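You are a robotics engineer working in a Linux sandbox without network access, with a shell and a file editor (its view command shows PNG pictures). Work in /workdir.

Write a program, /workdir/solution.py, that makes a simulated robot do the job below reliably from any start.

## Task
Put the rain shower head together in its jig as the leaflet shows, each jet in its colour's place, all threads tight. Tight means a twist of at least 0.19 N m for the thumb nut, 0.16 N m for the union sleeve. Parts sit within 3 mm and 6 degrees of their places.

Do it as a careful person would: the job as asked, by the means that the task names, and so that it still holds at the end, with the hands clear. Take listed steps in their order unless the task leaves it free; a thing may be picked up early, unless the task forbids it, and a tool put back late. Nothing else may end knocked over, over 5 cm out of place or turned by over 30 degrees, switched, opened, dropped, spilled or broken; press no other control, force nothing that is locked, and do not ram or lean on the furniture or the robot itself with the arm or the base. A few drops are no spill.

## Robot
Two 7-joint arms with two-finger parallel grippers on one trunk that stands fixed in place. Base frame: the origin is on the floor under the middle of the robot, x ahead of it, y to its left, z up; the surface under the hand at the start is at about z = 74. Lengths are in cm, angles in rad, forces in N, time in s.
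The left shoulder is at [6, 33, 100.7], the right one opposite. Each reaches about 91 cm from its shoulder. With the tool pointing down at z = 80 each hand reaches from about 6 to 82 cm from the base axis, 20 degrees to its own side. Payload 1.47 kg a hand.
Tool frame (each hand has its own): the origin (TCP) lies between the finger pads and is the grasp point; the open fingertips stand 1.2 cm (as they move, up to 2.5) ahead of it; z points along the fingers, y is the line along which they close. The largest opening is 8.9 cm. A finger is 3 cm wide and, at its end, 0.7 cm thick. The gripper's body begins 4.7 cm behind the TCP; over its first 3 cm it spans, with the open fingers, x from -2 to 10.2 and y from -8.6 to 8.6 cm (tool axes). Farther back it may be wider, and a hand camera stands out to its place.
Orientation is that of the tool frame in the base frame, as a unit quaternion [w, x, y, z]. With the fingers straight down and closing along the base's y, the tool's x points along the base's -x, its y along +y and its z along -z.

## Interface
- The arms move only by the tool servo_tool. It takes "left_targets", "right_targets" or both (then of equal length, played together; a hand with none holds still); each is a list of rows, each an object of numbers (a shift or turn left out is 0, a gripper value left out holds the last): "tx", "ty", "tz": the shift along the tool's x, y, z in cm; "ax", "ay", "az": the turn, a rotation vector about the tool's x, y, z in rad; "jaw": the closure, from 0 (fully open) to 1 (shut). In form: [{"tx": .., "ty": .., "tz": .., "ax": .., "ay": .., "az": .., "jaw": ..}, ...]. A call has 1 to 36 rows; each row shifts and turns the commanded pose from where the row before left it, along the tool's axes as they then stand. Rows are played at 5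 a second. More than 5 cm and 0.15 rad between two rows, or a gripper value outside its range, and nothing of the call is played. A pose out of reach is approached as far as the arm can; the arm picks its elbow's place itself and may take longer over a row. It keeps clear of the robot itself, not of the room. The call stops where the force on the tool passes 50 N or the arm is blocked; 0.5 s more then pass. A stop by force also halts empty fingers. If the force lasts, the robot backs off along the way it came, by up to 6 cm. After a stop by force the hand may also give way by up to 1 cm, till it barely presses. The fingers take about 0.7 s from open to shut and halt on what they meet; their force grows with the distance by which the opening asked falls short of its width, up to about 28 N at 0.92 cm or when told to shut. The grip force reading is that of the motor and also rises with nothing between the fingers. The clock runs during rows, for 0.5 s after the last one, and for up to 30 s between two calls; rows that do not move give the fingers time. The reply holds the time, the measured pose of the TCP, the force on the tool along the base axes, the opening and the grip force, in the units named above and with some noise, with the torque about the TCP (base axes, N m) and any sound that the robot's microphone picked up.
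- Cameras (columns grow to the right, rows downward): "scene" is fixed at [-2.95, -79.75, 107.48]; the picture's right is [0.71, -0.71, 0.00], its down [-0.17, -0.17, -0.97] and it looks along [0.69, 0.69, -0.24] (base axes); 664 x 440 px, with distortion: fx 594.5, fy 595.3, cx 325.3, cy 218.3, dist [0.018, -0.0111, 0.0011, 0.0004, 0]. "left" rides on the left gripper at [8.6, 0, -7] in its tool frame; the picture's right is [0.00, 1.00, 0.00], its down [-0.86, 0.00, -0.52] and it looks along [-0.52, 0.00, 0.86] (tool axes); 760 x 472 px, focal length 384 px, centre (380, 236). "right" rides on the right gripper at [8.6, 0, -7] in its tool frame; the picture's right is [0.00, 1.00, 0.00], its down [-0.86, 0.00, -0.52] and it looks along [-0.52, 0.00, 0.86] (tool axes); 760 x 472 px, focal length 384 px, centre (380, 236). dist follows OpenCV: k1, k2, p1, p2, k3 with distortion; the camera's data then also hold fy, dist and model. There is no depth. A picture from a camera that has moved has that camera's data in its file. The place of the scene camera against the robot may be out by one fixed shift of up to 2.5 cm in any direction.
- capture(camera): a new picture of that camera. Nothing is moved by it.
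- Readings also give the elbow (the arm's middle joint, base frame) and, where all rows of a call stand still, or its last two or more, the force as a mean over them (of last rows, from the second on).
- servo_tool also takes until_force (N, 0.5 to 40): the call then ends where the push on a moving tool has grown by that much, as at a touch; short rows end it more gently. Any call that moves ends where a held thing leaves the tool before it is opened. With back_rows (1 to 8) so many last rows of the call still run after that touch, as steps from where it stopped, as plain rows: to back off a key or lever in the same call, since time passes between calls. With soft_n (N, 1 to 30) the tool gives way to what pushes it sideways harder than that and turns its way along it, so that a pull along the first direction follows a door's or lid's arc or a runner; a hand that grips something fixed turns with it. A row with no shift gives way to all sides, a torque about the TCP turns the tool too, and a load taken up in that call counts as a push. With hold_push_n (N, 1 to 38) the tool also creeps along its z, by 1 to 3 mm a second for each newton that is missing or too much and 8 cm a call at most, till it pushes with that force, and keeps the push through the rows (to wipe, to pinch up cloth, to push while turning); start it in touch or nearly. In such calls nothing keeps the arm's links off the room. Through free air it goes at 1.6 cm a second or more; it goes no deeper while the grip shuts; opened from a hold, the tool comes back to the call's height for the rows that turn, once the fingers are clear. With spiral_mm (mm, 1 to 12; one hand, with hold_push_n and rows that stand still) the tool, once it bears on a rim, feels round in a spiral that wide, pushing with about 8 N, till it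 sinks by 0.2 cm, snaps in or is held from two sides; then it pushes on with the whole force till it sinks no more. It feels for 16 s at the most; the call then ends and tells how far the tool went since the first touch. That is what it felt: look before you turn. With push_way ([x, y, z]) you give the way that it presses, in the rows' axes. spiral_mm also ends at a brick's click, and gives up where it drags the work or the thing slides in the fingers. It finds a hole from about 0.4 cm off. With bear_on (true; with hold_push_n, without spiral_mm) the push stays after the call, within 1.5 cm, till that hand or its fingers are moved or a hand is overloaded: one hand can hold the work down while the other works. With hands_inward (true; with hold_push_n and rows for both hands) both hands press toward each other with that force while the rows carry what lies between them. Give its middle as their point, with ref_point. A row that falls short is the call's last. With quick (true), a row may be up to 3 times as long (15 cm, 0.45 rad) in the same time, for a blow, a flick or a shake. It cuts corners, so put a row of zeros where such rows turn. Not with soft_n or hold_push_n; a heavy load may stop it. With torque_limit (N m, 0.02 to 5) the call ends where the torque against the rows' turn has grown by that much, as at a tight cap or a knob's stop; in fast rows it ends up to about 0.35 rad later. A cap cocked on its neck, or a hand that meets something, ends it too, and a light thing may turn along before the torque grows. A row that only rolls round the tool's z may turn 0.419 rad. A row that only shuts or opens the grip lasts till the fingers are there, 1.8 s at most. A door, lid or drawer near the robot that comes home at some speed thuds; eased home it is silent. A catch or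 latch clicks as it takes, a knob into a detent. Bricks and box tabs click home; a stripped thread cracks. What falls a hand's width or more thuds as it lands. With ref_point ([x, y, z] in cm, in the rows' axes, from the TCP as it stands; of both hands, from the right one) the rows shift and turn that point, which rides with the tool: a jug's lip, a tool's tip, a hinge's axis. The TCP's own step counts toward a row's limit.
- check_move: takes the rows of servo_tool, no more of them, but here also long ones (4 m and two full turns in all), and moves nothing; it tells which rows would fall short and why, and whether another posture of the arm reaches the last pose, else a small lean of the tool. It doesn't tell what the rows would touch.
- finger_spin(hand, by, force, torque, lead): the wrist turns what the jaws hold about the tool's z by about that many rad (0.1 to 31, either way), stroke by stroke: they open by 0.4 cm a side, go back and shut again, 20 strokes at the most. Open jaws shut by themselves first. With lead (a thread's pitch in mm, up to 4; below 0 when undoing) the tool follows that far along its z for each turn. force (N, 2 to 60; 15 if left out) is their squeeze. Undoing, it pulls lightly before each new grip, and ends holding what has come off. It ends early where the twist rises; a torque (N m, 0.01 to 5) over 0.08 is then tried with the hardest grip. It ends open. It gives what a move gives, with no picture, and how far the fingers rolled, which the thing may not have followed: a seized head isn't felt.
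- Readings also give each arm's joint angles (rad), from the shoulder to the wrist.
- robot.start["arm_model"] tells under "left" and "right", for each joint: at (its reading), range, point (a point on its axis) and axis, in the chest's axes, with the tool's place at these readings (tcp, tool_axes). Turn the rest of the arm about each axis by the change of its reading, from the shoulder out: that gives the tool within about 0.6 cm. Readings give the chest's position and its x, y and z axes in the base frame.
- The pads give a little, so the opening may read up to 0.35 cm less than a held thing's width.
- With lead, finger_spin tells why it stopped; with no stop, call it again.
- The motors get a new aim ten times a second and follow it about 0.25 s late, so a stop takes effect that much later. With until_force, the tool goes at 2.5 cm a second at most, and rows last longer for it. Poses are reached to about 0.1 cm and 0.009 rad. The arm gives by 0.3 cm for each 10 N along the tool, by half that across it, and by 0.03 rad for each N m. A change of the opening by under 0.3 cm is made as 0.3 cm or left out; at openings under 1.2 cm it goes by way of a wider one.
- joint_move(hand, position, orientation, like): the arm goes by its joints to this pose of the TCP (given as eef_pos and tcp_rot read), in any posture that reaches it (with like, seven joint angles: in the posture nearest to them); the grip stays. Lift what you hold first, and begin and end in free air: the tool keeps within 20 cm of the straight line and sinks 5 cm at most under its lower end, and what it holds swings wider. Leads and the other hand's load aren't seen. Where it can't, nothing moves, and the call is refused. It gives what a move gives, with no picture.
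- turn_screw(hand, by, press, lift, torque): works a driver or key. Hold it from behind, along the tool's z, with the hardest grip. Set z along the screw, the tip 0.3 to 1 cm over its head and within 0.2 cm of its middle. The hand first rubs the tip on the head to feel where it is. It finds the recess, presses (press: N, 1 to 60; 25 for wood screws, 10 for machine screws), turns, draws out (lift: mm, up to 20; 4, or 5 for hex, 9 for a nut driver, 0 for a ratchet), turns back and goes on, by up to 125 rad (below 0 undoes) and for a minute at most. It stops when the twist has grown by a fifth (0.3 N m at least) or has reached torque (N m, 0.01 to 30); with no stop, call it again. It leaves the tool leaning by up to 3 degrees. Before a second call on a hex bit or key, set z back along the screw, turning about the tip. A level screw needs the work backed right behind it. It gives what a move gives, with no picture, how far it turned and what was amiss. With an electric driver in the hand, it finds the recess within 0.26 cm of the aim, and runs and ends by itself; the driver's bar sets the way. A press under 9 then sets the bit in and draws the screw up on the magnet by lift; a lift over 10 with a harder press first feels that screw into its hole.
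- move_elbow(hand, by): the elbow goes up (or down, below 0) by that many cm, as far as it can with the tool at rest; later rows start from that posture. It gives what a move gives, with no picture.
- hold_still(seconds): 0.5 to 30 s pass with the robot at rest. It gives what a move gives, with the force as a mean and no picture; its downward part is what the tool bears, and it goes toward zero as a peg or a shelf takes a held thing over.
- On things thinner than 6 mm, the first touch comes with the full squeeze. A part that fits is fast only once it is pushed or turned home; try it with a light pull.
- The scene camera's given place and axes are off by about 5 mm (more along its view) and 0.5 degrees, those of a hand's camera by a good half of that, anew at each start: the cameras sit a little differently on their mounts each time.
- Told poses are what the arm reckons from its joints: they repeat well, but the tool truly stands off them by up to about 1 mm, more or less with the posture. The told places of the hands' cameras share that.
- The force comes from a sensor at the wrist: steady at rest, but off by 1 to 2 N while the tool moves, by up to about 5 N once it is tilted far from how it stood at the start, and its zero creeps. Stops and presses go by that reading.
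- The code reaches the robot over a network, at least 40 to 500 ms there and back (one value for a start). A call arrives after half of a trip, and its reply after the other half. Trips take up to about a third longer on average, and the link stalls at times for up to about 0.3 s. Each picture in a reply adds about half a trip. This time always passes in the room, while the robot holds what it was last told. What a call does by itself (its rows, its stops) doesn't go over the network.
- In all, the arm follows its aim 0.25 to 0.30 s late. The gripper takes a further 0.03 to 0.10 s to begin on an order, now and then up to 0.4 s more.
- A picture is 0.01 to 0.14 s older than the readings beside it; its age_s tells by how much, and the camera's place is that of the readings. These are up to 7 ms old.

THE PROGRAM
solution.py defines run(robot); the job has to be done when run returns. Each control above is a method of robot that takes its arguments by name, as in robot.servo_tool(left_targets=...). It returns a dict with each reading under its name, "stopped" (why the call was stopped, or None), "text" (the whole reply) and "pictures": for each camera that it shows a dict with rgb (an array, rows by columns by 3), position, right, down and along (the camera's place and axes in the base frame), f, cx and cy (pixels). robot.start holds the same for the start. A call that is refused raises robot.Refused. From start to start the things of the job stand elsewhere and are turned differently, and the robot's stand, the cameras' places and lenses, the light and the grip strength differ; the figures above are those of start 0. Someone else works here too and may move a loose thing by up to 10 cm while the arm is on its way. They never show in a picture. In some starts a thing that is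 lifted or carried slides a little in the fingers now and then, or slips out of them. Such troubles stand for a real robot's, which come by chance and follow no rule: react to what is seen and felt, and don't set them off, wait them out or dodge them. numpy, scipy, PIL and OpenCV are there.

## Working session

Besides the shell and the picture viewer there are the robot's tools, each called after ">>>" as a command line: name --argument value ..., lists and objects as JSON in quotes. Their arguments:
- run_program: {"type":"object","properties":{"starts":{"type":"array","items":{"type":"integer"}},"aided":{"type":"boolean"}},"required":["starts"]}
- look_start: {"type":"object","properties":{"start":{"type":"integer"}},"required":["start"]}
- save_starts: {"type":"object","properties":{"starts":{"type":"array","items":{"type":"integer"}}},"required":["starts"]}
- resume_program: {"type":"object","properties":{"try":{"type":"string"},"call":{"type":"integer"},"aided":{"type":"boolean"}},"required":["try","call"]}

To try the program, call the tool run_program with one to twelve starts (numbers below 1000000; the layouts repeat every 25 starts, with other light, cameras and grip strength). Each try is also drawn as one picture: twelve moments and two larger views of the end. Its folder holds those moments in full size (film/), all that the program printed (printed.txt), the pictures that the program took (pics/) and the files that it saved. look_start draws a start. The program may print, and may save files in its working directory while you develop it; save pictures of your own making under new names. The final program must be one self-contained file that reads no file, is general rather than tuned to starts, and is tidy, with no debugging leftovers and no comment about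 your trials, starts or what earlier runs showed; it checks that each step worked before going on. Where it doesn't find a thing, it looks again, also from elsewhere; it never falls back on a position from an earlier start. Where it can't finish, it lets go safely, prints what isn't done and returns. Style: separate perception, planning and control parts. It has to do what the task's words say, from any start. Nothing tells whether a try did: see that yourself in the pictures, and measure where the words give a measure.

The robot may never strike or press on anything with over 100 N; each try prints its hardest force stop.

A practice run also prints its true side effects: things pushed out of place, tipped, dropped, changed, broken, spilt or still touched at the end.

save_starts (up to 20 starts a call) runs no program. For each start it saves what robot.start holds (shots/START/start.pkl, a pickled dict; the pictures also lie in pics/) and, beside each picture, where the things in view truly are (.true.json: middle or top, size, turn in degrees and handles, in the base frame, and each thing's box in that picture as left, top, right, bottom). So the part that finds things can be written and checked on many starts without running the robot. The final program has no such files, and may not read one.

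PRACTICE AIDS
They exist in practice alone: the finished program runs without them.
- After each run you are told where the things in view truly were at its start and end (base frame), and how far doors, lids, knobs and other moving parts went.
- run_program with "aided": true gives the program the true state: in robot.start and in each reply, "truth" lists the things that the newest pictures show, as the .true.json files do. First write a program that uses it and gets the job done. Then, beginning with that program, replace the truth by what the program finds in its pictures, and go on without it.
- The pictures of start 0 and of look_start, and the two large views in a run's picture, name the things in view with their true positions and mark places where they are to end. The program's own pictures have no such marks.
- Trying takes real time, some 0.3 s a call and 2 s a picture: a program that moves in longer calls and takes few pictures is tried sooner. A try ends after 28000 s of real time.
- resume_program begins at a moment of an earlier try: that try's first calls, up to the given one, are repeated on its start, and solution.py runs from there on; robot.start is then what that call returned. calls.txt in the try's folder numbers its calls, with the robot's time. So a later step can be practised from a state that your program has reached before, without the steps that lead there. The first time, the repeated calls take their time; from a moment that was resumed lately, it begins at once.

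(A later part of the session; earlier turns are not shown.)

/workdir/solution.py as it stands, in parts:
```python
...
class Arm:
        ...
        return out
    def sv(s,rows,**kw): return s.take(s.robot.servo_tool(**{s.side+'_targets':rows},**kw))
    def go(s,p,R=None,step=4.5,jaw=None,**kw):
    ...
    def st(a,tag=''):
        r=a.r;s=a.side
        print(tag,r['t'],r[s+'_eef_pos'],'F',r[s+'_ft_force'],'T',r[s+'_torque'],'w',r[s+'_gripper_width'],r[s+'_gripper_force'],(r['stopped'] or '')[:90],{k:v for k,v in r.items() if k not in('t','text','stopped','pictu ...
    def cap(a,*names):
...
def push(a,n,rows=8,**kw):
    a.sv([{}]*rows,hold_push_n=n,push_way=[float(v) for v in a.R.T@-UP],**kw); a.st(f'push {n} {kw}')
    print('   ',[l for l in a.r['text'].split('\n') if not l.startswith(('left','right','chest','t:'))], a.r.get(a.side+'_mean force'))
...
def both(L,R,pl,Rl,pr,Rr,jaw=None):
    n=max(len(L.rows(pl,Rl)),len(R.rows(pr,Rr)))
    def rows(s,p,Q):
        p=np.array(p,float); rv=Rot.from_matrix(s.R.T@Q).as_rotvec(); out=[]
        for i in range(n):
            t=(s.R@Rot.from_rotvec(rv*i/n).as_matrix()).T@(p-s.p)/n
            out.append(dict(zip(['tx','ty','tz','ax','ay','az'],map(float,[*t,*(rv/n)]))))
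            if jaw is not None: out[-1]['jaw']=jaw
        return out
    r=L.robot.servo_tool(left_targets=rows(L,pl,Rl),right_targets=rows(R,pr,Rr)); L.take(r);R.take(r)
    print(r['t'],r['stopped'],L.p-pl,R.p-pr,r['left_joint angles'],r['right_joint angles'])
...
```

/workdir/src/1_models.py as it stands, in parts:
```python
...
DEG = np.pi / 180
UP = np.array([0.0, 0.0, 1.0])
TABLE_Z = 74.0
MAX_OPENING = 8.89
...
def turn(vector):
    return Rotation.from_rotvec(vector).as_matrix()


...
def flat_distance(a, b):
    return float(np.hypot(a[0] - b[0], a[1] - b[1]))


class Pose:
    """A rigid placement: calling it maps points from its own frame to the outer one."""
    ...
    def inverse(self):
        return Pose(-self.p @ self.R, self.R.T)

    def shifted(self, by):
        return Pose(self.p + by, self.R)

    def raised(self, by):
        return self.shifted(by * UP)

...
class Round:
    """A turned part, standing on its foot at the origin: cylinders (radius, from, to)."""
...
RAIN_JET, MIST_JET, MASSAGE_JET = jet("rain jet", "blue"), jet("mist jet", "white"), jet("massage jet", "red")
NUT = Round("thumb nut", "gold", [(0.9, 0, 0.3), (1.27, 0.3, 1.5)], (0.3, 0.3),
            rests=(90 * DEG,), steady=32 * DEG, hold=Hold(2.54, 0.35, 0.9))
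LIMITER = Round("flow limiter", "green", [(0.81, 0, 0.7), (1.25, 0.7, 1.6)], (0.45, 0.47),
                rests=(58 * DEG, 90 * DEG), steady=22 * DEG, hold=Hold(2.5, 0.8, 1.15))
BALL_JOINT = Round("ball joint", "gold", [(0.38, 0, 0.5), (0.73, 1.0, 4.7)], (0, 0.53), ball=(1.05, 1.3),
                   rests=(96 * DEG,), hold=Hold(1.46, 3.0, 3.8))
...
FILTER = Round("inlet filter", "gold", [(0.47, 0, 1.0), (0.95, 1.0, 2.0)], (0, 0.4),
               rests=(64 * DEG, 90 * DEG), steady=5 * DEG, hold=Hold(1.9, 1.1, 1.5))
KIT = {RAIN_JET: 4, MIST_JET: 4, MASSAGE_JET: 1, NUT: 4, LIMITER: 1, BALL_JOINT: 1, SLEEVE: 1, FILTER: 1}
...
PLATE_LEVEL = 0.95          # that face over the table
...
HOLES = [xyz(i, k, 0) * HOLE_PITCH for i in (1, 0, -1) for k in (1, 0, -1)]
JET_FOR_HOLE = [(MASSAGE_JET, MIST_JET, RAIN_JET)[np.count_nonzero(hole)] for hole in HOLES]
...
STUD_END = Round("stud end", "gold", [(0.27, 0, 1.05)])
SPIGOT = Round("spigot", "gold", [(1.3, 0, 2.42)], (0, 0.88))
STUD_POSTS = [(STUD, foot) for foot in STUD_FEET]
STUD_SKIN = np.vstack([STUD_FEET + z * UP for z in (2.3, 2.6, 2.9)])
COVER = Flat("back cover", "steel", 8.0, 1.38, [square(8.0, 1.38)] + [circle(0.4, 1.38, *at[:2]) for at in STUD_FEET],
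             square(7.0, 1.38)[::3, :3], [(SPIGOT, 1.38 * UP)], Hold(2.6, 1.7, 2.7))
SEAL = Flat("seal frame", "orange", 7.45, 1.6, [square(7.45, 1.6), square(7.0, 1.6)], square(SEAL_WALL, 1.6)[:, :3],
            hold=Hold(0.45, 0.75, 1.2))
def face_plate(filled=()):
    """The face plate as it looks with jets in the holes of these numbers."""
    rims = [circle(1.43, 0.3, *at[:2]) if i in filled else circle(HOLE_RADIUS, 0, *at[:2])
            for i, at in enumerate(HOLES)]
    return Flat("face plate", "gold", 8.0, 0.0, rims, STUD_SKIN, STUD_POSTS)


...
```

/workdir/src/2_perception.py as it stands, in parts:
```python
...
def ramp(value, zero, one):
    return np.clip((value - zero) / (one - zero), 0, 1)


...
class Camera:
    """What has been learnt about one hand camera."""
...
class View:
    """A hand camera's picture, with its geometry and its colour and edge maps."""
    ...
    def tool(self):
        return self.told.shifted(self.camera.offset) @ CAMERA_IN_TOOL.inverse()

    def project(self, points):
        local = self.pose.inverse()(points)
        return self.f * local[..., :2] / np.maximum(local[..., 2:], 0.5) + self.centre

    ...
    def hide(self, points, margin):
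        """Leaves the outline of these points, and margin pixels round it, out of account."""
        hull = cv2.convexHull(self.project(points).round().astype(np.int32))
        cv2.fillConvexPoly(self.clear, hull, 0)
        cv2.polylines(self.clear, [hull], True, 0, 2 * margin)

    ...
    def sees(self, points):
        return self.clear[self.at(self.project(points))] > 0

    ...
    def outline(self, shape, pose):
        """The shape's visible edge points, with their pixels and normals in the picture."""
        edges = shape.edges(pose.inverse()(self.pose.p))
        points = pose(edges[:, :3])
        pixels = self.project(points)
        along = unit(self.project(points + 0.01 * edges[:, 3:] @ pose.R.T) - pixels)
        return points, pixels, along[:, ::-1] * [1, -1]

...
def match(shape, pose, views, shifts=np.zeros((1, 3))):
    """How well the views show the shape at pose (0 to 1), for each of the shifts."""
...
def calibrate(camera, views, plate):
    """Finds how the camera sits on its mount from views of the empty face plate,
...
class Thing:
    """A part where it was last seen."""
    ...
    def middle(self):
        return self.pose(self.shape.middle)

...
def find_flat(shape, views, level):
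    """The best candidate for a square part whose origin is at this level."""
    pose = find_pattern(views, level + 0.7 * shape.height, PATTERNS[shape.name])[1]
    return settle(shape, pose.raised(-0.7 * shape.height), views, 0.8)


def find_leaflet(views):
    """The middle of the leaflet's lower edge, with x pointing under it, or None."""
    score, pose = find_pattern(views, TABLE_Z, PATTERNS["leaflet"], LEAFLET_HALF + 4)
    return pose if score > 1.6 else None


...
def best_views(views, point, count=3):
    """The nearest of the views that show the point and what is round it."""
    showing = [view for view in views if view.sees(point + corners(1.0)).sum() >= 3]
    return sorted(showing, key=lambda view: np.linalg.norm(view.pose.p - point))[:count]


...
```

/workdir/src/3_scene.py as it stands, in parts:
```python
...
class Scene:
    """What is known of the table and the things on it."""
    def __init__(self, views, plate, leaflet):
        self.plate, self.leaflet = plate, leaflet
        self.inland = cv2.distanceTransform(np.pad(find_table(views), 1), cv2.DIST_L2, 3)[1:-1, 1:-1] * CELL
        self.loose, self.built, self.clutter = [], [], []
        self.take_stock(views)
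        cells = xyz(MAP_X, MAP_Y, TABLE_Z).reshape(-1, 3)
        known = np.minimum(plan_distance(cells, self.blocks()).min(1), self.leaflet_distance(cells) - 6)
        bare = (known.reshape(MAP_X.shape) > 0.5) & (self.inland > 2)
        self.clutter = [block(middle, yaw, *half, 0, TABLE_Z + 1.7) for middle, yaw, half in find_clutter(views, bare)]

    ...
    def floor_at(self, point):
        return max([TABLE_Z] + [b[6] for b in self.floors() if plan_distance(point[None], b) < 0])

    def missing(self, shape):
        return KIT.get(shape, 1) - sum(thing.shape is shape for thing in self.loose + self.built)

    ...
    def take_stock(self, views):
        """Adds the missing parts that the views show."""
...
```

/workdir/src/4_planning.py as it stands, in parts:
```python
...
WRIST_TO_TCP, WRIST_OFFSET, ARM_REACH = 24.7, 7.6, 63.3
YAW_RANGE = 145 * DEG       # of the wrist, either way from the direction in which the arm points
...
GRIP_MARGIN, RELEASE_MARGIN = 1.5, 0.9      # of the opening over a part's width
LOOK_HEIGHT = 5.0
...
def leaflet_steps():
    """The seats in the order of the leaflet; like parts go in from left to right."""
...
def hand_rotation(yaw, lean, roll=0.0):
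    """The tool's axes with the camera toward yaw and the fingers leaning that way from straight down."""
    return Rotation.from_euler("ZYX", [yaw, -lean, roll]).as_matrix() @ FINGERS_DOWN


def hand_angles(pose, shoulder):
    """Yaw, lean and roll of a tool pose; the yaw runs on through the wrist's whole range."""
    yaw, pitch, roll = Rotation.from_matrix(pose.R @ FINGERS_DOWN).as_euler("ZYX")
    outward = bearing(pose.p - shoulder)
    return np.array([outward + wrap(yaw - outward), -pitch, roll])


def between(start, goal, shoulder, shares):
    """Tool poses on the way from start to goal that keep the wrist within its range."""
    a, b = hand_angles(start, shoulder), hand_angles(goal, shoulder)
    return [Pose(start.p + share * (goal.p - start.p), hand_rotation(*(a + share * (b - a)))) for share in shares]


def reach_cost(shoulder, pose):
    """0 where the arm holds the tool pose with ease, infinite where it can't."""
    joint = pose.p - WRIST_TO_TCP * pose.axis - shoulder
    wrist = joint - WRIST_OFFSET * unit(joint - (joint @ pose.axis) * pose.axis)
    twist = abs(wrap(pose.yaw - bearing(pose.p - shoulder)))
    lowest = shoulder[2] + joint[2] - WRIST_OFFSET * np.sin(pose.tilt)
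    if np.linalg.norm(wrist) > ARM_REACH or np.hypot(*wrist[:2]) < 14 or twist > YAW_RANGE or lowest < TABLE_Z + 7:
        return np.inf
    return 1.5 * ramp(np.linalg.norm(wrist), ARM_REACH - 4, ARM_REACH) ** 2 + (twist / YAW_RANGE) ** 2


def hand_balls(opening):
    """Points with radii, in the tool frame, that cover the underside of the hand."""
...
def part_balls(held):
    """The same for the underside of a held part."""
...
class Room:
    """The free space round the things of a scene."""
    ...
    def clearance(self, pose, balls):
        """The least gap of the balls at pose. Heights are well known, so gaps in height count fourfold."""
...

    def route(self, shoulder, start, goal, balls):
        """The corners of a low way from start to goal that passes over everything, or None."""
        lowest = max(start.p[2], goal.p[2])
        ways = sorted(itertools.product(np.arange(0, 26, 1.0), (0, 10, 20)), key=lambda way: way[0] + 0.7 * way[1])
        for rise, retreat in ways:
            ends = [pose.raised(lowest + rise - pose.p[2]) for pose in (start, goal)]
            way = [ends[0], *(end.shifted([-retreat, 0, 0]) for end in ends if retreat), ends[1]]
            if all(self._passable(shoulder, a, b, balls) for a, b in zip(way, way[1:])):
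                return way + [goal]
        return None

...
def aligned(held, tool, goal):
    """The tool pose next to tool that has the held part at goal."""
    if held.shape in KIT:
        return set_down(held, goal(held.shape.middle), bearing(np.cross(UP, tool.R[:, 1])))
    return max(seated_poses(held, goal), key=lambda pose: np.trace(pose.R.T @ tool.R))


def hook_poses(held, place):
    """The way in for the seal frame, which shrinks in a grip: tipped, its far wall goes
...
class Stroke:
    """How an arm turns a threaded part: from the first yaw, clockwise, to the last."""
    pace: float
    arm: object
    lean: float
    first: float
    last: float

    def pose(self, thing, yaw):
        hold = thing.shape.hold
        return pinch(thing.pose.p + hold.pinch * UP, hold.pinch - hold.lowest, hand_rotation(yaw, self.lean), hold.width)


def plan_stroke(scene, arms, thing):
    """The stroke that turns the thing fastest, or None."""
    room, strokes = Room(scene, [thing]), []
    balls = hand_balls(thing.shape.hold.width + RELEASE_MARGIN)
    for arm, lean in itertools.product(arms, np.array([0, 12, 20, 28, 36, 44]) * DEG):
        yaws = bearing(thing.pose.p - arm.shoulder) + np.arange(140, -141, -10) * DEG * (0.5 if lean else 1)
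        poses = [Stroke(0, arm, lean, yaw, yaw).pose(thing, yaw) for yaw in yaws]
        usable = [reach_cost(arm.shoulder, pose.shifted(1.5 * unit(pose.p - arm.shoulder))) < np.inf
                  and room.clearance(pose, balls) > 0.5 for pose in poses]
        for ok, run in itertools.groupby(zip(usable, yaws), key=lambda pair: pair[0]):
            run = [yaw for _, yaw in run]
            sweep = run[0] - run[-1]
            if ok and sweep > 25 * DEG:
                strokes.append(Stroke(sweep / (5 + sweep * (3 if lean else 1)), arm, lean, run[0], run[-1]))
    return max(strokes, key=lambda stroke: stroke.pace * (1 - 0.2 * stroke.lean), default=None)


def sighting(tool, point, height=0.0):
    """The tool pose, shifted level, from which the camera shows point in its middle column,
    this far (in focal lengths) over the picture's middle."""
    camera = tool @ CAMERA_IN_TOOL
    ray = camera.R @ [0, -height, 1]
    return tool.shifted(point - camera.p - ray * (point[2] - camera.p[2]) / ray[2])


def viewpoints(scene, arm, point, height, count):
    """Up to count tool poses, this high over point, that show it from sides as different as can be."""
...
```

```bash
cd /workdir && python3 - <<'E'
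s=open('src/4_planning.py').read()
s=s.replace("""    return 1.5 * ramp(np.linalg.norm(wrist), ARM_REACH - 4, ARM_REACH) ** 2 + (twist / YAW_RANGE) ** 2
""","""    crossing = max(0, -pose.p[1] * np.sign(shoulder[1]))
    return 1.5 * ramp(np.linalg.norm(wrist), ARM_REACH - 4, ARM_REACH) ** 2 + (twist / YAW_RANGE) ** 2 + crossing / 40
""")
s=s.replace("strokes.append(Stroke(sweep / (5 + sweep * (3 if lean else 1)), arm, lean, run[0], run[-1]))","""pace = sweep / (5 + sweep * (3 if lean else 1))
                ease = 1 - 0.4 * lean - flat_distance(arm.shoulder, thing.pose.p) / 400
                strokes.append(Stroke(pace * ease, arm, lean, run[0], run[-1]))""")
s=s.replace("key=lambda stroke: stroke.pace * (1 - 0.2 * stroke.lean)","key=lambda stroke: stroke.merit").replace("    pace: float","    merit: float")
s=s.replace("The stroke that turns the thing fastest, or None.","The stroke that turns the thing fast and with ease, or None.")
open('src/4_planning.py','w').write(s)
s=open('src/1_models.py').read()
s=s.replace('STUD_POSTS =','PIPE_END = Round("pipe end", "gold", [(0.73, 0, 1.0)], (0, 0.53))\nSTUD_POSTS =')
open('src/1_models.py','w').write(s)
E
cat > src/5_control.py <<'E'


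# =============================================================================
# Control
# =============================================================================

FREE_SPEED, CARRY_SPEED = 4.8, 3.2      # cm a row
TURN_SPEED, ROLL_SPEED = 0.14, 0.41     # rad a row
MAX_ROWS = 36


class Trouble(Exception):
    """A step didn't go as planned; it may be tried again."""


class Slipped(Trouble):
    """The held part has left the fingers."""


def jaw(opening):
    return {"jaw": float(np.clip(1 - opening / MAX_OPENING, 0, 1))}


def row(start, goal):
    step = start.inverse() @ goal
    values = np.r_[step.p, Rotation.from_matrix(step.R).as_rotvec()].round(5)
    return {key: float(value) for key, value in zip(("tx", "ty", "tz", "ax", "ay", "az"), values) if value}


def eased(rows_at_full_speed):
    """The share of a way that is done after each row, with a gentle start and end."""
    for count in itertools.count(1):
        speeds = np.minimum(np.minimum(np.arange(1, count + 1) / 2, np.arange(count, 0, -1) / 3), 1)
        if speeds.sum() >= rows_at_full_speed:
            return np.cumsum(speeds) / speeds.sum()


class Arm:
    """One arm with its gripper and camera. Its poses are in the frame that both arms share."""

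    def __init__(self, robot, side):
        self.robot, self.side = robot, side
        self.sign = 1 if side == "left" else -1
        self.shoulder = np.add(robot.start["chest position"], robot.start["arm_model"][side]["point"][0])
        self.camera = Camera()
        self.reading_offset = np.zeros(3)
        self.held = None        # the part between the fingers, with its pose in the tool frame
        self.read(robot.start)

    def read(self, reply):
        w, x, y, z = reply[f"{self.side}_tcp_rot"]
        self.pose = Pose(reply[f"{self.side}_eef_pos"] + self.reading_offset, Rotation.from_quat([x, y, z, w]).as_matrix())
        self.force, self.torque, self.joints = (np.array(reply[f"{self.side}_{name}"])
                                                for name in ("ft_force", "torque", "joint angles"))
        self.opening = reply[f"{self.side}_gripper_width"]

    def look(self):
        view = View(self.robot.capture(camera=self.side)["pictures"][self.side], self.camera, self.opening)
        self.reading_offset += view.tool.p - self.pose.p
        self.pose = view.tool
        return view

    def play(self, rows, **options):
        """Plays the rows. Tells whether one of the options ended them early."""
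        for first in range(0, len(rows), MAX_ROWS):
            reply = self.robot.servo_tool(**{f"{self.side}_targets": rows[first:first + MAX_ROWS]}, **options)
            self.read(reply)
            if reply["stopped"] and "left the tool" in reply["stopped"]:
                raise Slipped(f"a part slipped out of the {self.side} hand")
            if reply["stopped"] and not options:
                raise Trouble(f"the {self.side} arm {reply['stopped']}")
            if reply["stopped"]:
                return True
        return False

    def go(self, *goals, speed=FREE_SPEED, opening=None, **options):
        """Moves through the goals. Tells whether one of the options ended the move early."""
        poses = [self.pose]
        for goal in goals:
            swing = np.linalg.norm(hand_angles(goal, self.shoulder) - hand_angles(poses[-1], self.shoulder))
            length = max(np.linalg.norm(goal.p - poses[-1].p) / speed, swing / TURN_SPEED)
            if length > 0.02 or goal is goals[-1]:
                poses += between(poses[-1], goal, self.shoulder, eased(length))
        rows = [row(a, b) for a, b in zip(poses, poses[1:])]
        if opening is not None:
            rows[len(rows) // 2].update(jaw(opening))
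        ended_early = self.play(rows, **options)
        if not ended_early and np.linalg.norm(self.pose.p - goals[-1].p) > 1.2:
            raise Trouble(f"the {self.side} arm fell short of its aim")
        return ended_early

    def align(self, goal, tolerance=0.04):
        """Corrects what is left of a move to goal."""
        for _ in range(5):
            error = self.pose.inverse() @ goal
            if (flat_distance(self.pose.p, goal.p) < tolerance and abs(self.pose.p[2] - goal.p[2]) < 0.1
                    and Rotation.from_matrix(error.R).magnitude() < 0.008):
                return
            self.go(goal)

    def push(self, force, rows=6, **options):
        """Bears down with this force."""
        self.play([{}] * rows, hold_push_n=force, push_way=[float(v) for v in -self.pose.R[2]], **options)

    def grip(self, width, squeeze=1.0):
        """Shuts the fingers on something this wide. Tells whether they met it."""
        self.play([jaw(width + 0.45), jaw(width - squeeze if squeeze < 1 else 0)])
        return max(0.15, width - 0.55) < self.opening < width + 0.35

    def open(self, opening):
        self.held = None
        self.play([jaw(opening)])

    def twist(self, axis_point):
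        """The torque on the tool about the upright line through axis_point."""
        return self.torque[2] + np.cross(self.pose.p - axis_point, self.force)[2] / 100

    def swing(self, stroke, thing, start, end, speed, **options):
        """Turns the hand round the thing's axis. Tells whether one of the options ended that early."""
        yaws = np.linspace(start, end, int(abs(end - start) / speed) + 2)
        poses = [stroke.pose(thing, yaw) for yaw in yaws]
        return self.play([row(a, b) for a, b in zip(poses, poses[1:])], **options)
E
cat > src/6_job.py <<'E'


# =============================================================================
# The job
# =============================================================================

ATTEMPTS = 10               # for each step of the leaflet
SURVEY_HEIGHT = TABLE_Z + 27
SURVEYS = [[(47, 17), (70, 17), (72, 44), (49, 44)],        # x, and y to each arm's own side
           [(42, 33), (60, 52), (78, 30), (58, 30), (52, 4)]]


class Job:
    def __init__(self, robot):
        self.robot = robot
        self.arms = [Arm(robot, "right"), Arm(robot, "left")]
        self.to_do = leaflet_steps()
        self.scene = None

    def run(self):
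        self.get_bearings()
        while self.to_do:
            seat = self.to_do[0]
            thing = self.persist(self.fit_part, seat)
            if seat.torque:
                self.persist(self.tighten, thing, seat)
            self.to_do.pop(0)
            print(f"{seat.shape.name}: fitted")

    def persist(self, step, *arguments):
        for _ in range(ATTEMPTS):
            try:
                return step(*arguments)
            except (Trouble, self.robot.Refused) as trouble:
                print(f"{self.to_do[0].shape.name}: {trouble}")
                self.let_go()
        raise Trouble(f"gave up on the {self.to_do[0].shape.name}")

    # ---- getting about ----

    @staticmethod
    def rest_pose(arm):
        return Pose([40, 47 * arm.sign, SURVEY_HEIGHT], hand_rotation(20 * DEG * arm.sign, 25 * DEG))

    def travel(self, arm, goal, opening=None):
        """Brings the arm to goal over whatever stands between, with the other arm out of the way."""
        for other in self.arms:
            if other is not arm and flat_distance(other.pose.p, self.rest_pose(other).p) > 3:
                self.follow_route(other, self.rest_pose(other))
        self.follow_route(arm, goal, opening)

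    def follow_route(self, arm, goal, opening=None):
        way = [goal]
        if self.scene:
            balls = [hand_balls(arm.opening), part_balls(arm.held) if arm.held else hand_balls(opening or 0)]
            way = Room(self.scene).route(arm.shoulder, arm.pose, goal, np.vstack(balls))
        if way is None:
            raise Trouble(f"the {arm.side} arm has no clear way")
        arm.go(*way, speed=CARRY_SPEED if arm.held else FREE_SPEED, opening=opening)

    def let_go(self):
        for arm in self.arms:
            if arm.held:
                arm.open(arm.held.shape.hold.width + RELEASE_MARGIN)
                arm.go(arm.pose.raised(4))

    # ---- looking ----

    def survey(self, places):
        views = []
        for arm in self.arms:
            for x, y in places:
                self.travel(arm, Pose([x, y * arm.sign, SURVEY_HEIGHT], hand_rotation(0, 30 * DEG)), 0)
                views.append(arm.look())
        return views

    def look_round(self, arm, point, height, count):
        views = []
        for pose in viewpoints(self.scene, arm, point, height, count):
            self.travel(arm, pose, 0)
            arm.play([{}])
            views.append(arm.look())
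        return views

    def get_bearings(self):
        """Finds the jig, the leaflet and the parts, and calibrates the cameras on the face plate."""
        views = [View(self.robot.start["pictures"][arm.side], arm.camera, arm.opening) for arm in self.arms]
        for arm in self.arms:
            rest = self.rest_pose(arm)
            arm.go(Pose(rest.p - [0, 12 * arm.sign, 0], hand_rotation(-90 * DEG * arm.sign, 0)), rest, opening=0)
        for places in SURVEYS:
            views += self.survey(places)
            plate, leaflet = find_flat(face_plate(), views, TABLE_Z + PLATE_LEVEL), find_leaflet(views)
            if plate.score > 0.2 and leaflet:
                break
        else:
            raise Trouble("the jig and its leaflet are not in sight")
        plate = plate.pose.raised(TABLE_Z + PLATE_LEVEL - plate.pose.p[2])
        self.scene = Scene(views, plate, leaflet)
        for arm in self.arms[::-1]:
            close = self.look_round(arm, plate.p, 12, 3)
            far = [view for view in views if view.camera is arm.camera and view.sees(plate(HOLES)).all()]
            own = calibrate(arm.camera, close + far, plate)
            if match(face_plate(), own, close)[0] < LIKELY:
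                raise Trouble(f"the {arm.side} camera doesn't make out the face plate")
            arm.camera.offset = plate.p - own.p
            self.scene.plate = Pose(plate.p, own.R)
        self.scene.take_stock(views)
        self.scene.note_clutter(views)

    def search(self, shape, near):
        """Looks for a missing part: round the place where it was, then all over the table."""
        arm = min(self.arms, key=lambda arm: flat_distance(arm.shoulder, near))
        spot = np.array([*near[:2], TABLE_Z])
        looks = [lambda: self.look_round(arm, spot, 17, 2)]
        looks += [lambda places=places: self.survey(places) for places in SURVEYS]
        for look in looks:
            if self.scene.missing(shape):
                self.scene.take_stock(look())

    def choose(self, seat):
        """A loose part for the seat, a move for it, and whether that move ends at the seat."""
        if not any(thing.shape is seat.shape for thing in self.scene.loose):
            self.search(seat.shape, self.scene.plate.p)
        things = sorted((thing for thing in self.scene.loose if thing.shape is seat.shape),
                        key=lambda thing: (self.scene.floor_at(thing.middle) == TABLE_Z, -thing.middle[1]))
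        for thing, planner in itertools.product(things, (plan_fitting, plan_regrip)):
            move = planner(self.scene, self.arms, thing, seat)
            if move:
                return thing, move, planner is plan_fitting
        raise Trouble("there is no way to grip it" if things else "it is nowhere in sight")

    # ---- handling ----

    def pick(self, thing, move):
        """Looks at the thing from close by and grips it. Tells whether it was still there."""
        arm, shape = move.arm, thing.shape
        self.travel(arm, move.pick.raised(LOOK_HEIGHT), move.width + GRIP_MARGIN)
        arm.play([{}])
        seen = settle(shape, thing.pose, [arm.look()], 0.8)
        self.scene.loose.remove(thing)
        if seen.score < LIKELY:
            self.search(shape, thing.middle)
            return False
        pick = move.pick.shifted(seen.middle - thing.middle)
        if shape not in KIT or 10 * DEG < thing.pose.tilt < 170 * DEG:
            pick = seen.pose @ thing.pose.inverse() @ move.pick
        touched = arm.go(pick.raised(0.7), speed=0.5, until_force=5) or arm.go(pick, speed=0.4, until_force=5)
        if touched or not arm.grip(move.width, 0.75 if shape in JET_FOR_HOLE else 1):
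            arm.open(move.width + GRIP_MARGIN)
            arm.go(arm.pose.raised(LOOK_HEIGHT))
            self.search(shape, thing.middle)
            return False
        view = arm.look()
        held = view.tool.inverse() @ seen.pose
        held.p[1] += (pick.inverse() @ seen.pose).p[1] - held.p[1]
        axes = turn(view.tool.yaw * UP)
        seen = settle(shape, view.tool @ held, [view], 0.15, [0.15, 0.1, 0.02, 0.01, 0.02, 0.05], axes)
        arm.held = Thing(shape, view.tool.inverse() @ seen.pose, seen.score)
        return True

    def check_hold(self, arm, view):
        """Measures anew how the held part lies in the fingers, if it has slid."""
        held = arm.held
        pose = view.tool @ held.pose
        if match(held.shape, pose, [view])[0] < 0.8 * held.score:
            seen = settle(held.shape, pose, [view], 0.6, [0.3, 0.03, 0.3, 0.02, 0.2, 0.02], view.tool.R)
            arm.held = Thing(held.shape, view.tool.inverse() @ seen.pose, seen.score)
        if held.shape in KIT:
            view.hide(view.tool(part_balls(arm.held)[:, :3]), 3)

    def put_down(self, move):
        arm, shape = move.arm, move.arm.held.shape
        self.travel(arm, move.place.raised(1.5))
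        arm.go(move.place.raised(-0.5), speed=0.15, until_force=2)
        where = arm.pose(arm.held.middle)
        arm.open(move.width + GRIP_MARGIN)
        arm.go(arm.pose.raised(LOOK_HEIGHT), speed=1.5)
        self.search(shape, where)

    def fit_part(self, seat):
        """Brings a part to the seat, by way of the table if it has to be gripped anew."""
        for _ in range(ATTEMPTS):
            thing, move, direct = self.choose(seat)
            if direct and seat.shape not in KIT:
                self.locate(seat, self.look_round(move.arm, self.scene.plate.p, 11, 1))
            if not self.pick(thing, move):
                continue
            try:
                if direct:
                    return self.lay_seal(move, seat) if seat.shape is SEAL else self.insert(move, seat)
                self.put_down(move)
            except Slipped as slip:
                print(f"{seat.shape.name}: {slip}")
                where = move.arm.pose(move.arm.held.middle)
                move.arm.held = None
                move.arm.go(move.arm.pose.raised(3))
                self.search(seat.shape, where)
        raise Trouble("it doesn't come to hand")

    def locate(self, seat, views):
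        """Where the seat is now: the face plate has some play in the jig."""
        scene, goal = self.scene, seat.pose(self.scene)
        if seat.shape in (*JET_FOR_HOLE, SEAL, COVER):
            filled = [i for i, hole in enumerate(scene.plate(HOLES))
                      if any(flat_distance(hole, thing.middle) < 1 for thing in scene.built if thing.shape in KIT)]
            seen = settle(face_plate(filled), scene.plate, views, 0.4, [1, 1, 0.03, 0, 0, 0.03])
            if seen.score > 0.25:
                scene.plate = seen.pose.raised(scene.plate.p[2] - seen.pose.p[2])
                return seat.pose(scene)
        else:
            mark = {NUT: STUD_END, LIMITER: SPIGOT, BALL_JOINT: LIMITER}.get(seat.shape, PIPE_END)
            seen = settle(mark, goal.raised(seat.entry - mark.height), views, 0.5, [1, 1, 0.01, 0, 0, 0])
            if seen.score > 0.25:
                return Pose([*seen.pose.p[:2], goal.p[2]], goal.R)
        raise Trouble("its seat can't be made out")

    def insert(self, move, seat):
        arm, shape, goal = move.arm, seat.shape, seat.pose(self.scene)
        hover = move.place.raised(seat.entry + 2.5)
        if shape in KIT:
            hover = sighting(hover, goal.p + seat.entry * UP, 0.05)
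        hover = Room(self.scene).lift_clear(hover, np.vstack([hand_balls(arm.opening), part_balls(arm.held)]))
        for attempt in range(4):
            self.travel(arm, hover)
            arm.play([{}])
            view = arm.look()
            self.check_hold(arm, view)
            if shape in KIT:
                goal = self.locate(seat, [view])
            home = aligned(arm.held, move.place, goal)
            arm.go(home.raised(arm.pose.p[2] - home.p[2]), home.raised(seat.entry + 0.6), speed=1.5)
            arm.align(home.raised(seat.entry + 0.3))
            arm.go(home.raised(-0.4), speed=0.15, until_force=3)
            if arm.pose.p[2] - home.p[2] > 0.25 and attempt:
                arm.push(8, spiral_mm=3)
            if arm.pose.p[2] - home.p[2] < 0.25:
                break
        else:
            raise Trouble("it doesn't go in")
        self.press_home(arm, seat)
        return self.release(move, seat, goal)

    def press_home(self, arm, seat):
        arm.push(seat.push, soft_n=2)
        if seat.push > 4:
            arm.push(1.5, soft_n=1.5)

    def lay_seal(self, move, seat):
        arm, goal = move.arm, seat.pose(self.scene)
        self.travel(arm, move.place.raised(seat.entry + 3))
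        arm.play([{}])
        self.check_hold(arm, arm.look())
        home = aligned(arm.held, move.place, goal)
        over, behind, hooked, level = hook_poses(arm.held, home)
        arm.go(over, speed=1.5)
        arm.align(over, 0.08)
        if arm.go(behind, speed=0.4, until_force=4) or arm.go(hooked, speed=0.4, until_force=15):
            raise Trouble("it catches on a stud")
        arm.go(level, speed=0.4, until_force=15)
        arm.align(level, 0.06)
        arm.go(home.raised(-0.3), speed=0.15, until_force=5)
        return self.release(move, seat, goal)

    def release(self, move, seat, goal):
        arm, shape = move.arm, seat.shape
        depth = (arm.pose @ arm.held.pose).p[2] - goal.p[2]
        arm.open(move.width + RELEASE_MARGIN)
        arm.go(arm.pose.raised(4 if shape in KIT else 9), speed=1.5)
        seen = settle(shape, goal, [arm.look()], 0.4)
        if seen.score < 0.3:
            self.search(shape, goal.p)
            raise Trouble("it isn't in its seat")
        self.scene.built.append(seen)
        return seen

    def tighten(self, thing, seat):
        stroke = plan_stroke(self.scene, self.arms, thing)
        if not stroke:
            raise Trouble("there is no room to turn it")
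        arm, width = stroke.arm, thing.shape.hold.width
        speed = TURN_SPEED if stroke.lean else ROLL_SPEED
        axis = Thing(thing.shape, thing.pose.raised(-0.35))
        start = stroke.pose(axis, stroke.first)
        self.travel(arm, start.raised(4), width + RELEASE_MARGIN)
        arm.go(start, speed=0.5, until_force=5)
        turned = 0
        while turned < 70:
            arm.align(start, 0.07)
            idle = arm.twist(axis.pose.p)
            if not arm.grip(width):
                raise Trouble("it isn't between the fingers")
            if turned < 5:
                arm.push(3, rows=3)
            stopped = arm.swing(stroke, axis, stroke.first, stroke.last, speed, torque_limit=0.12)
            yaw = hand_angles(arm.pose, arm.shoulder)[0]
            while stopped and yaw > stroke.last and arm.twist(axis.pose.p) - idle < seat.torque:
                arm.swing(stroke, axis, yaw, yaw - 0.06, speed)
                yaw -= 0.06
            turned += stroke.first - yaw
            tight = arm.twist(axis.pose.p) - idle >= seat.torque
            arm.open(width + RELEASE_MARGIN)
            if tight:
                arm.go(arm.pose.raised(4), speed=1.5)
                thing.pose = thing.pose.raised(-seat.screw)
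                settle(thing.shape, thing.pose, [arm.look()], 0.4)
                print("turned", turned)
                return
            arm.swing(stroke, axis, yaw, stroke.first, speed)
        raise Trouble("it doesn't come tight")


def run(robot):
    job = Job(robot)
    try:
        job.run()
    except (Trouble, robot.Refused) as trouble:
        print(f"Stopped: {trouble}. Not done: {', '.join(seat.shape.name for seat in job.to_do)}.")
    for arm in job.arms:
        job.follow_route(arm, job.rest_pose(arm))
E
python3 - <<'E'
s=open('/workdir/src/3_scene.py').read()
s=s.replace("""        self.take_stock(views)
        cells =""","""
    def note_clutter(self, views):
        \"\"\"Takes what else lies on the table for obstacles.\"\"\"
        cells =""")
open('/workdir/src/3_scene.py','w').write(s)
s=open('/workdir/src/4_planning.py').read()
s=s.replace("""    def route(self""","""    def lift_clear(self, pose, balls):
        while self.clearance(pose.raised(-0.6), balls) < 0.8:
            pose = pose.raised(0.5)
        return pose

    def route(self""")
open('/workdir/src/4_planning.py','w').write(s)
E
cat > src/9_dev.py <<'E'


# ---------------- development wrapper ----------------
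import sys, time, pickle, traceback
np.set_printoptions(precision=2, suppress=True, linewidth=200)
class Dev: call=0; t=0; truth=[]; crops=[]; fits=[]; quiet=False; job=None
def _f(v): return '['+' '.join(f'{x:.2f}' for x in np.ravel(v))+']'
def _who():
    return '/'.join([f.name for f in traceback.extract_stack() if f.name in vars(Job) and f.name not in('run','persist','fit_part','follow_route')][-2:])
class Spy:
    def __init__(s, robot): s.r=robot; s.start=robot.start; s.Refused=robot.Refused
    def __getattr__(s, name):
        def call(**kw):
            r=getattr(s.r,name)(**kw); Dev.call+=1; Dev.t=r.get('t',Dev.t); Dev.truth=r.get('truth',Dev.truth)
            if name!='capture':
                h=kw.get('hand') or ('left' if 'left_targets' in kw else 'right'); rows=kw.get(h+'_targets',[])
                a=[a for a in Dev.job.arms if a.side==h][0]; a.read(r)
                o={k:v for k,v in kw.items() if not k.endswith('targets') and k!='push_way'}
                print(f'  #{Dev.call} {Dev.t} {_who()} {h[0]} n{len(rows)}',o or '',_f(a.pose.p),np.round(hand_angles(a.pose,a.shoulder)[:2]/DEG).astype(int),'F',a.force,'Tz',a.torque[2],'w',a.opening,r[h+'_gripper_force'],'J',a.joints[[0,2,4,6]].round(1),('STOP '+r['stopped'].split('): ')[-1][:48]) if r['stopped'] else '',('HEARD '+str(r['heard'])) if r.get('heard') else '',[l[:150] for l in r['text'].split('\n') if 'short' in l] or '')
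            return r
        return call
def _crop(view,shape,pose,label,size=200):
    c=pose(shape.middle); u=view.project(c); d=view.pose.inverse()(c)[2]
    s=size/2/((3.0 if isinstance(shape,Round) else 12)*384/d)
    M=np.array([[s,0,size/2-s*u[0]],[0,s,size/2-s*u[1]]])
    im=(255*(cv2.warpAffine(view.rgb[...,::-1].copy(),M,(size,size)).clip(0,255)/255)**0.7).astype(np.uint8)
    for q in view.outline(shape,pose)[1]@M[:,:2].T+M[:,2]:
        if 0<=q[0]<size-1 and 0<=q[1]<size-1: im[int(q[1]):int(q[1])+2,int(q[0]):int(q[0])+2]=(255,0,255)
    im=im[::-1,::-1].copy(); cv2.putText(im,label,(2,12),0,0.42,(0,0,0),3); cv2.putText(im,label,(2,12),0,0.42,(0,255,255)); return im
def _true(shape,pose):
    c=pose(shape.middle); T=[t for t in Dev.truth if t['name']==shape.name]
    if not T: return ''
    t=min(T,key=lambda t:np.linalg.norm(t['centre']-c)); return f"TRUE-est {_f(t['centre']-c)} tilt {t['tilt']} yaw {t['yaw']}" if np.linalg.norm(t['centre']-c)<25 else ''
def _note(tag,th,views,old=None):
    print(f' SEE #{Dev.call} {tag} {th.shape.name} {_f(th.pose.p)} tilt {th.pose.tilt/DEG:.1f} yaw {th.pose.yaw/DEG:.1f} score {th.score:.2f}',('d '+_f(th.pose.p-old.p)) if old else '',_true(th.shape,th.pose))
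    if views: Dev.crops.append((Dev.call,tag,th.shape.name,cv2.imencode('.jpg',_crop(views[-1],th.shape,th.pose,f'{Dev.call} {tag[-10:]} {th.score:.2f}'),[1,92])[1]))
_settle=settle
def settle(shape,pose,views,*a):
    th=_settle(shape,pose,views,*a)
    if not Dev.quiet:
        _note(_who(),th,views,pose); Dev.fits.append((Dev.call,_who(),shape.name,pose.p,pose.R,th.pose.p,th.pose.R,[v.tag for v in views],a))
    return th
_vinit=View.__init__
def _vi(s,picture,camera,opening):
    _vinit(s,picture,camera,opening); s.tag=(Dev.call,[a.side for a in Dev.job.arms if a.camera is camera][0],opening); Dev.views.append((s.tag,Dev.truth))
View.__init__=_vi; Dev.views=[]; Dev.stocks=[]
_stock=Scene.take_stock
def _st(s,views,*a,**k):
    old=list(s.loose); t=time.process_time(); Dev.quiet=True
    Dev.stocks.append((Dev.call,[v.tag for v in views],s.plate.p,s.plate.R,s.leaflet.p,s.leaflet.R,list(s.clutter),[[(x.shape.name,x.pose.p,x.pose.R) for x in l] for l in(s.loose,s.built)]))
    r=_stock(s,views,*a,**k); Dev.quiet=False
    for th in s.loose:
        if th not in old: _note('stock',th,best_views(views,th.middle)[:1])
    print(' STOCK missing',[(k.name,s.missing(k)) for k in(*KIT,SEAL,COVER) if s.missing(k)],'cpu',round(time.process_time()-t,1))
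    for k in(*KIT,SEAL,COVER):
        if s.missing(k): print('   true',[(t['centre'],t['tilt']) for t in Dev.truth if t['name']==k.name])
    return r
Scene.take_stock=_st
_jinit=Job.__init__
def _ji(s,robot): _jinit(s,robot); Dev.job=s; experiment(s)
Job.__init__=_ji
def experiment(job): pass
_run=run
def run(robot):
    out=sys.stdout; sys.stdout=open('log.txt','w',buffering=1); t=time.time()
    try: _run(Spy(robot))
    except Exception: traceback.print_exc(file=sys.stdout); print('CRASH',file=out)
    finally:
        print('real',time.time()-t,'cpu',time.process_time())
        pickle.dump(dict(crops=Dev.crops,fits=Dev.fits,views=Dev.views,stocks=Dev.stocks,cams={a.side:(a.camera.mount,a.camera.offset) for a in Dev.job.arms}),open('dev.pkl','wb'))
        print('left',len(Dev.job.to_do),'real',int(time.time()-t),file=out)
E
cat > src/x1.py <<'E'
_press=Job.press_home
def _ph(s,arm,seat):
    if seat.shape in (MASSAGE_JET,LIMITER,BALL_JOINT,FILTER,COVER):
        arm.push(26,10,soft_n=2); arm.push(1.5,8,soft_n=1.5); p=arm.pose
        print('PULL')
        for k in range(3): arm.go(arm.pose.raised(0.13))
        arm.go(p,speed=0.15,until_force=3)
    _press(s,arm,seat)
Job.press_home=_ph
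ATTEMPTS=3
E
cat > build.sh <<'E'
#!/bin/bash
# usage: build.sh [dev [experiment.py]]
cd /workdir; cat src/[1-8]_*.py > solution.py
[ -n "$1" ] && cat src/9_dev.py >> solution.py
[ -n "$2" ] && cat src/$2 >> solution.py
python3 -c "import solution" && wc -l solution.py
E
chmod +x build.sh; ./build.sh dev x1.py
```

```text
1583 solution.py
```

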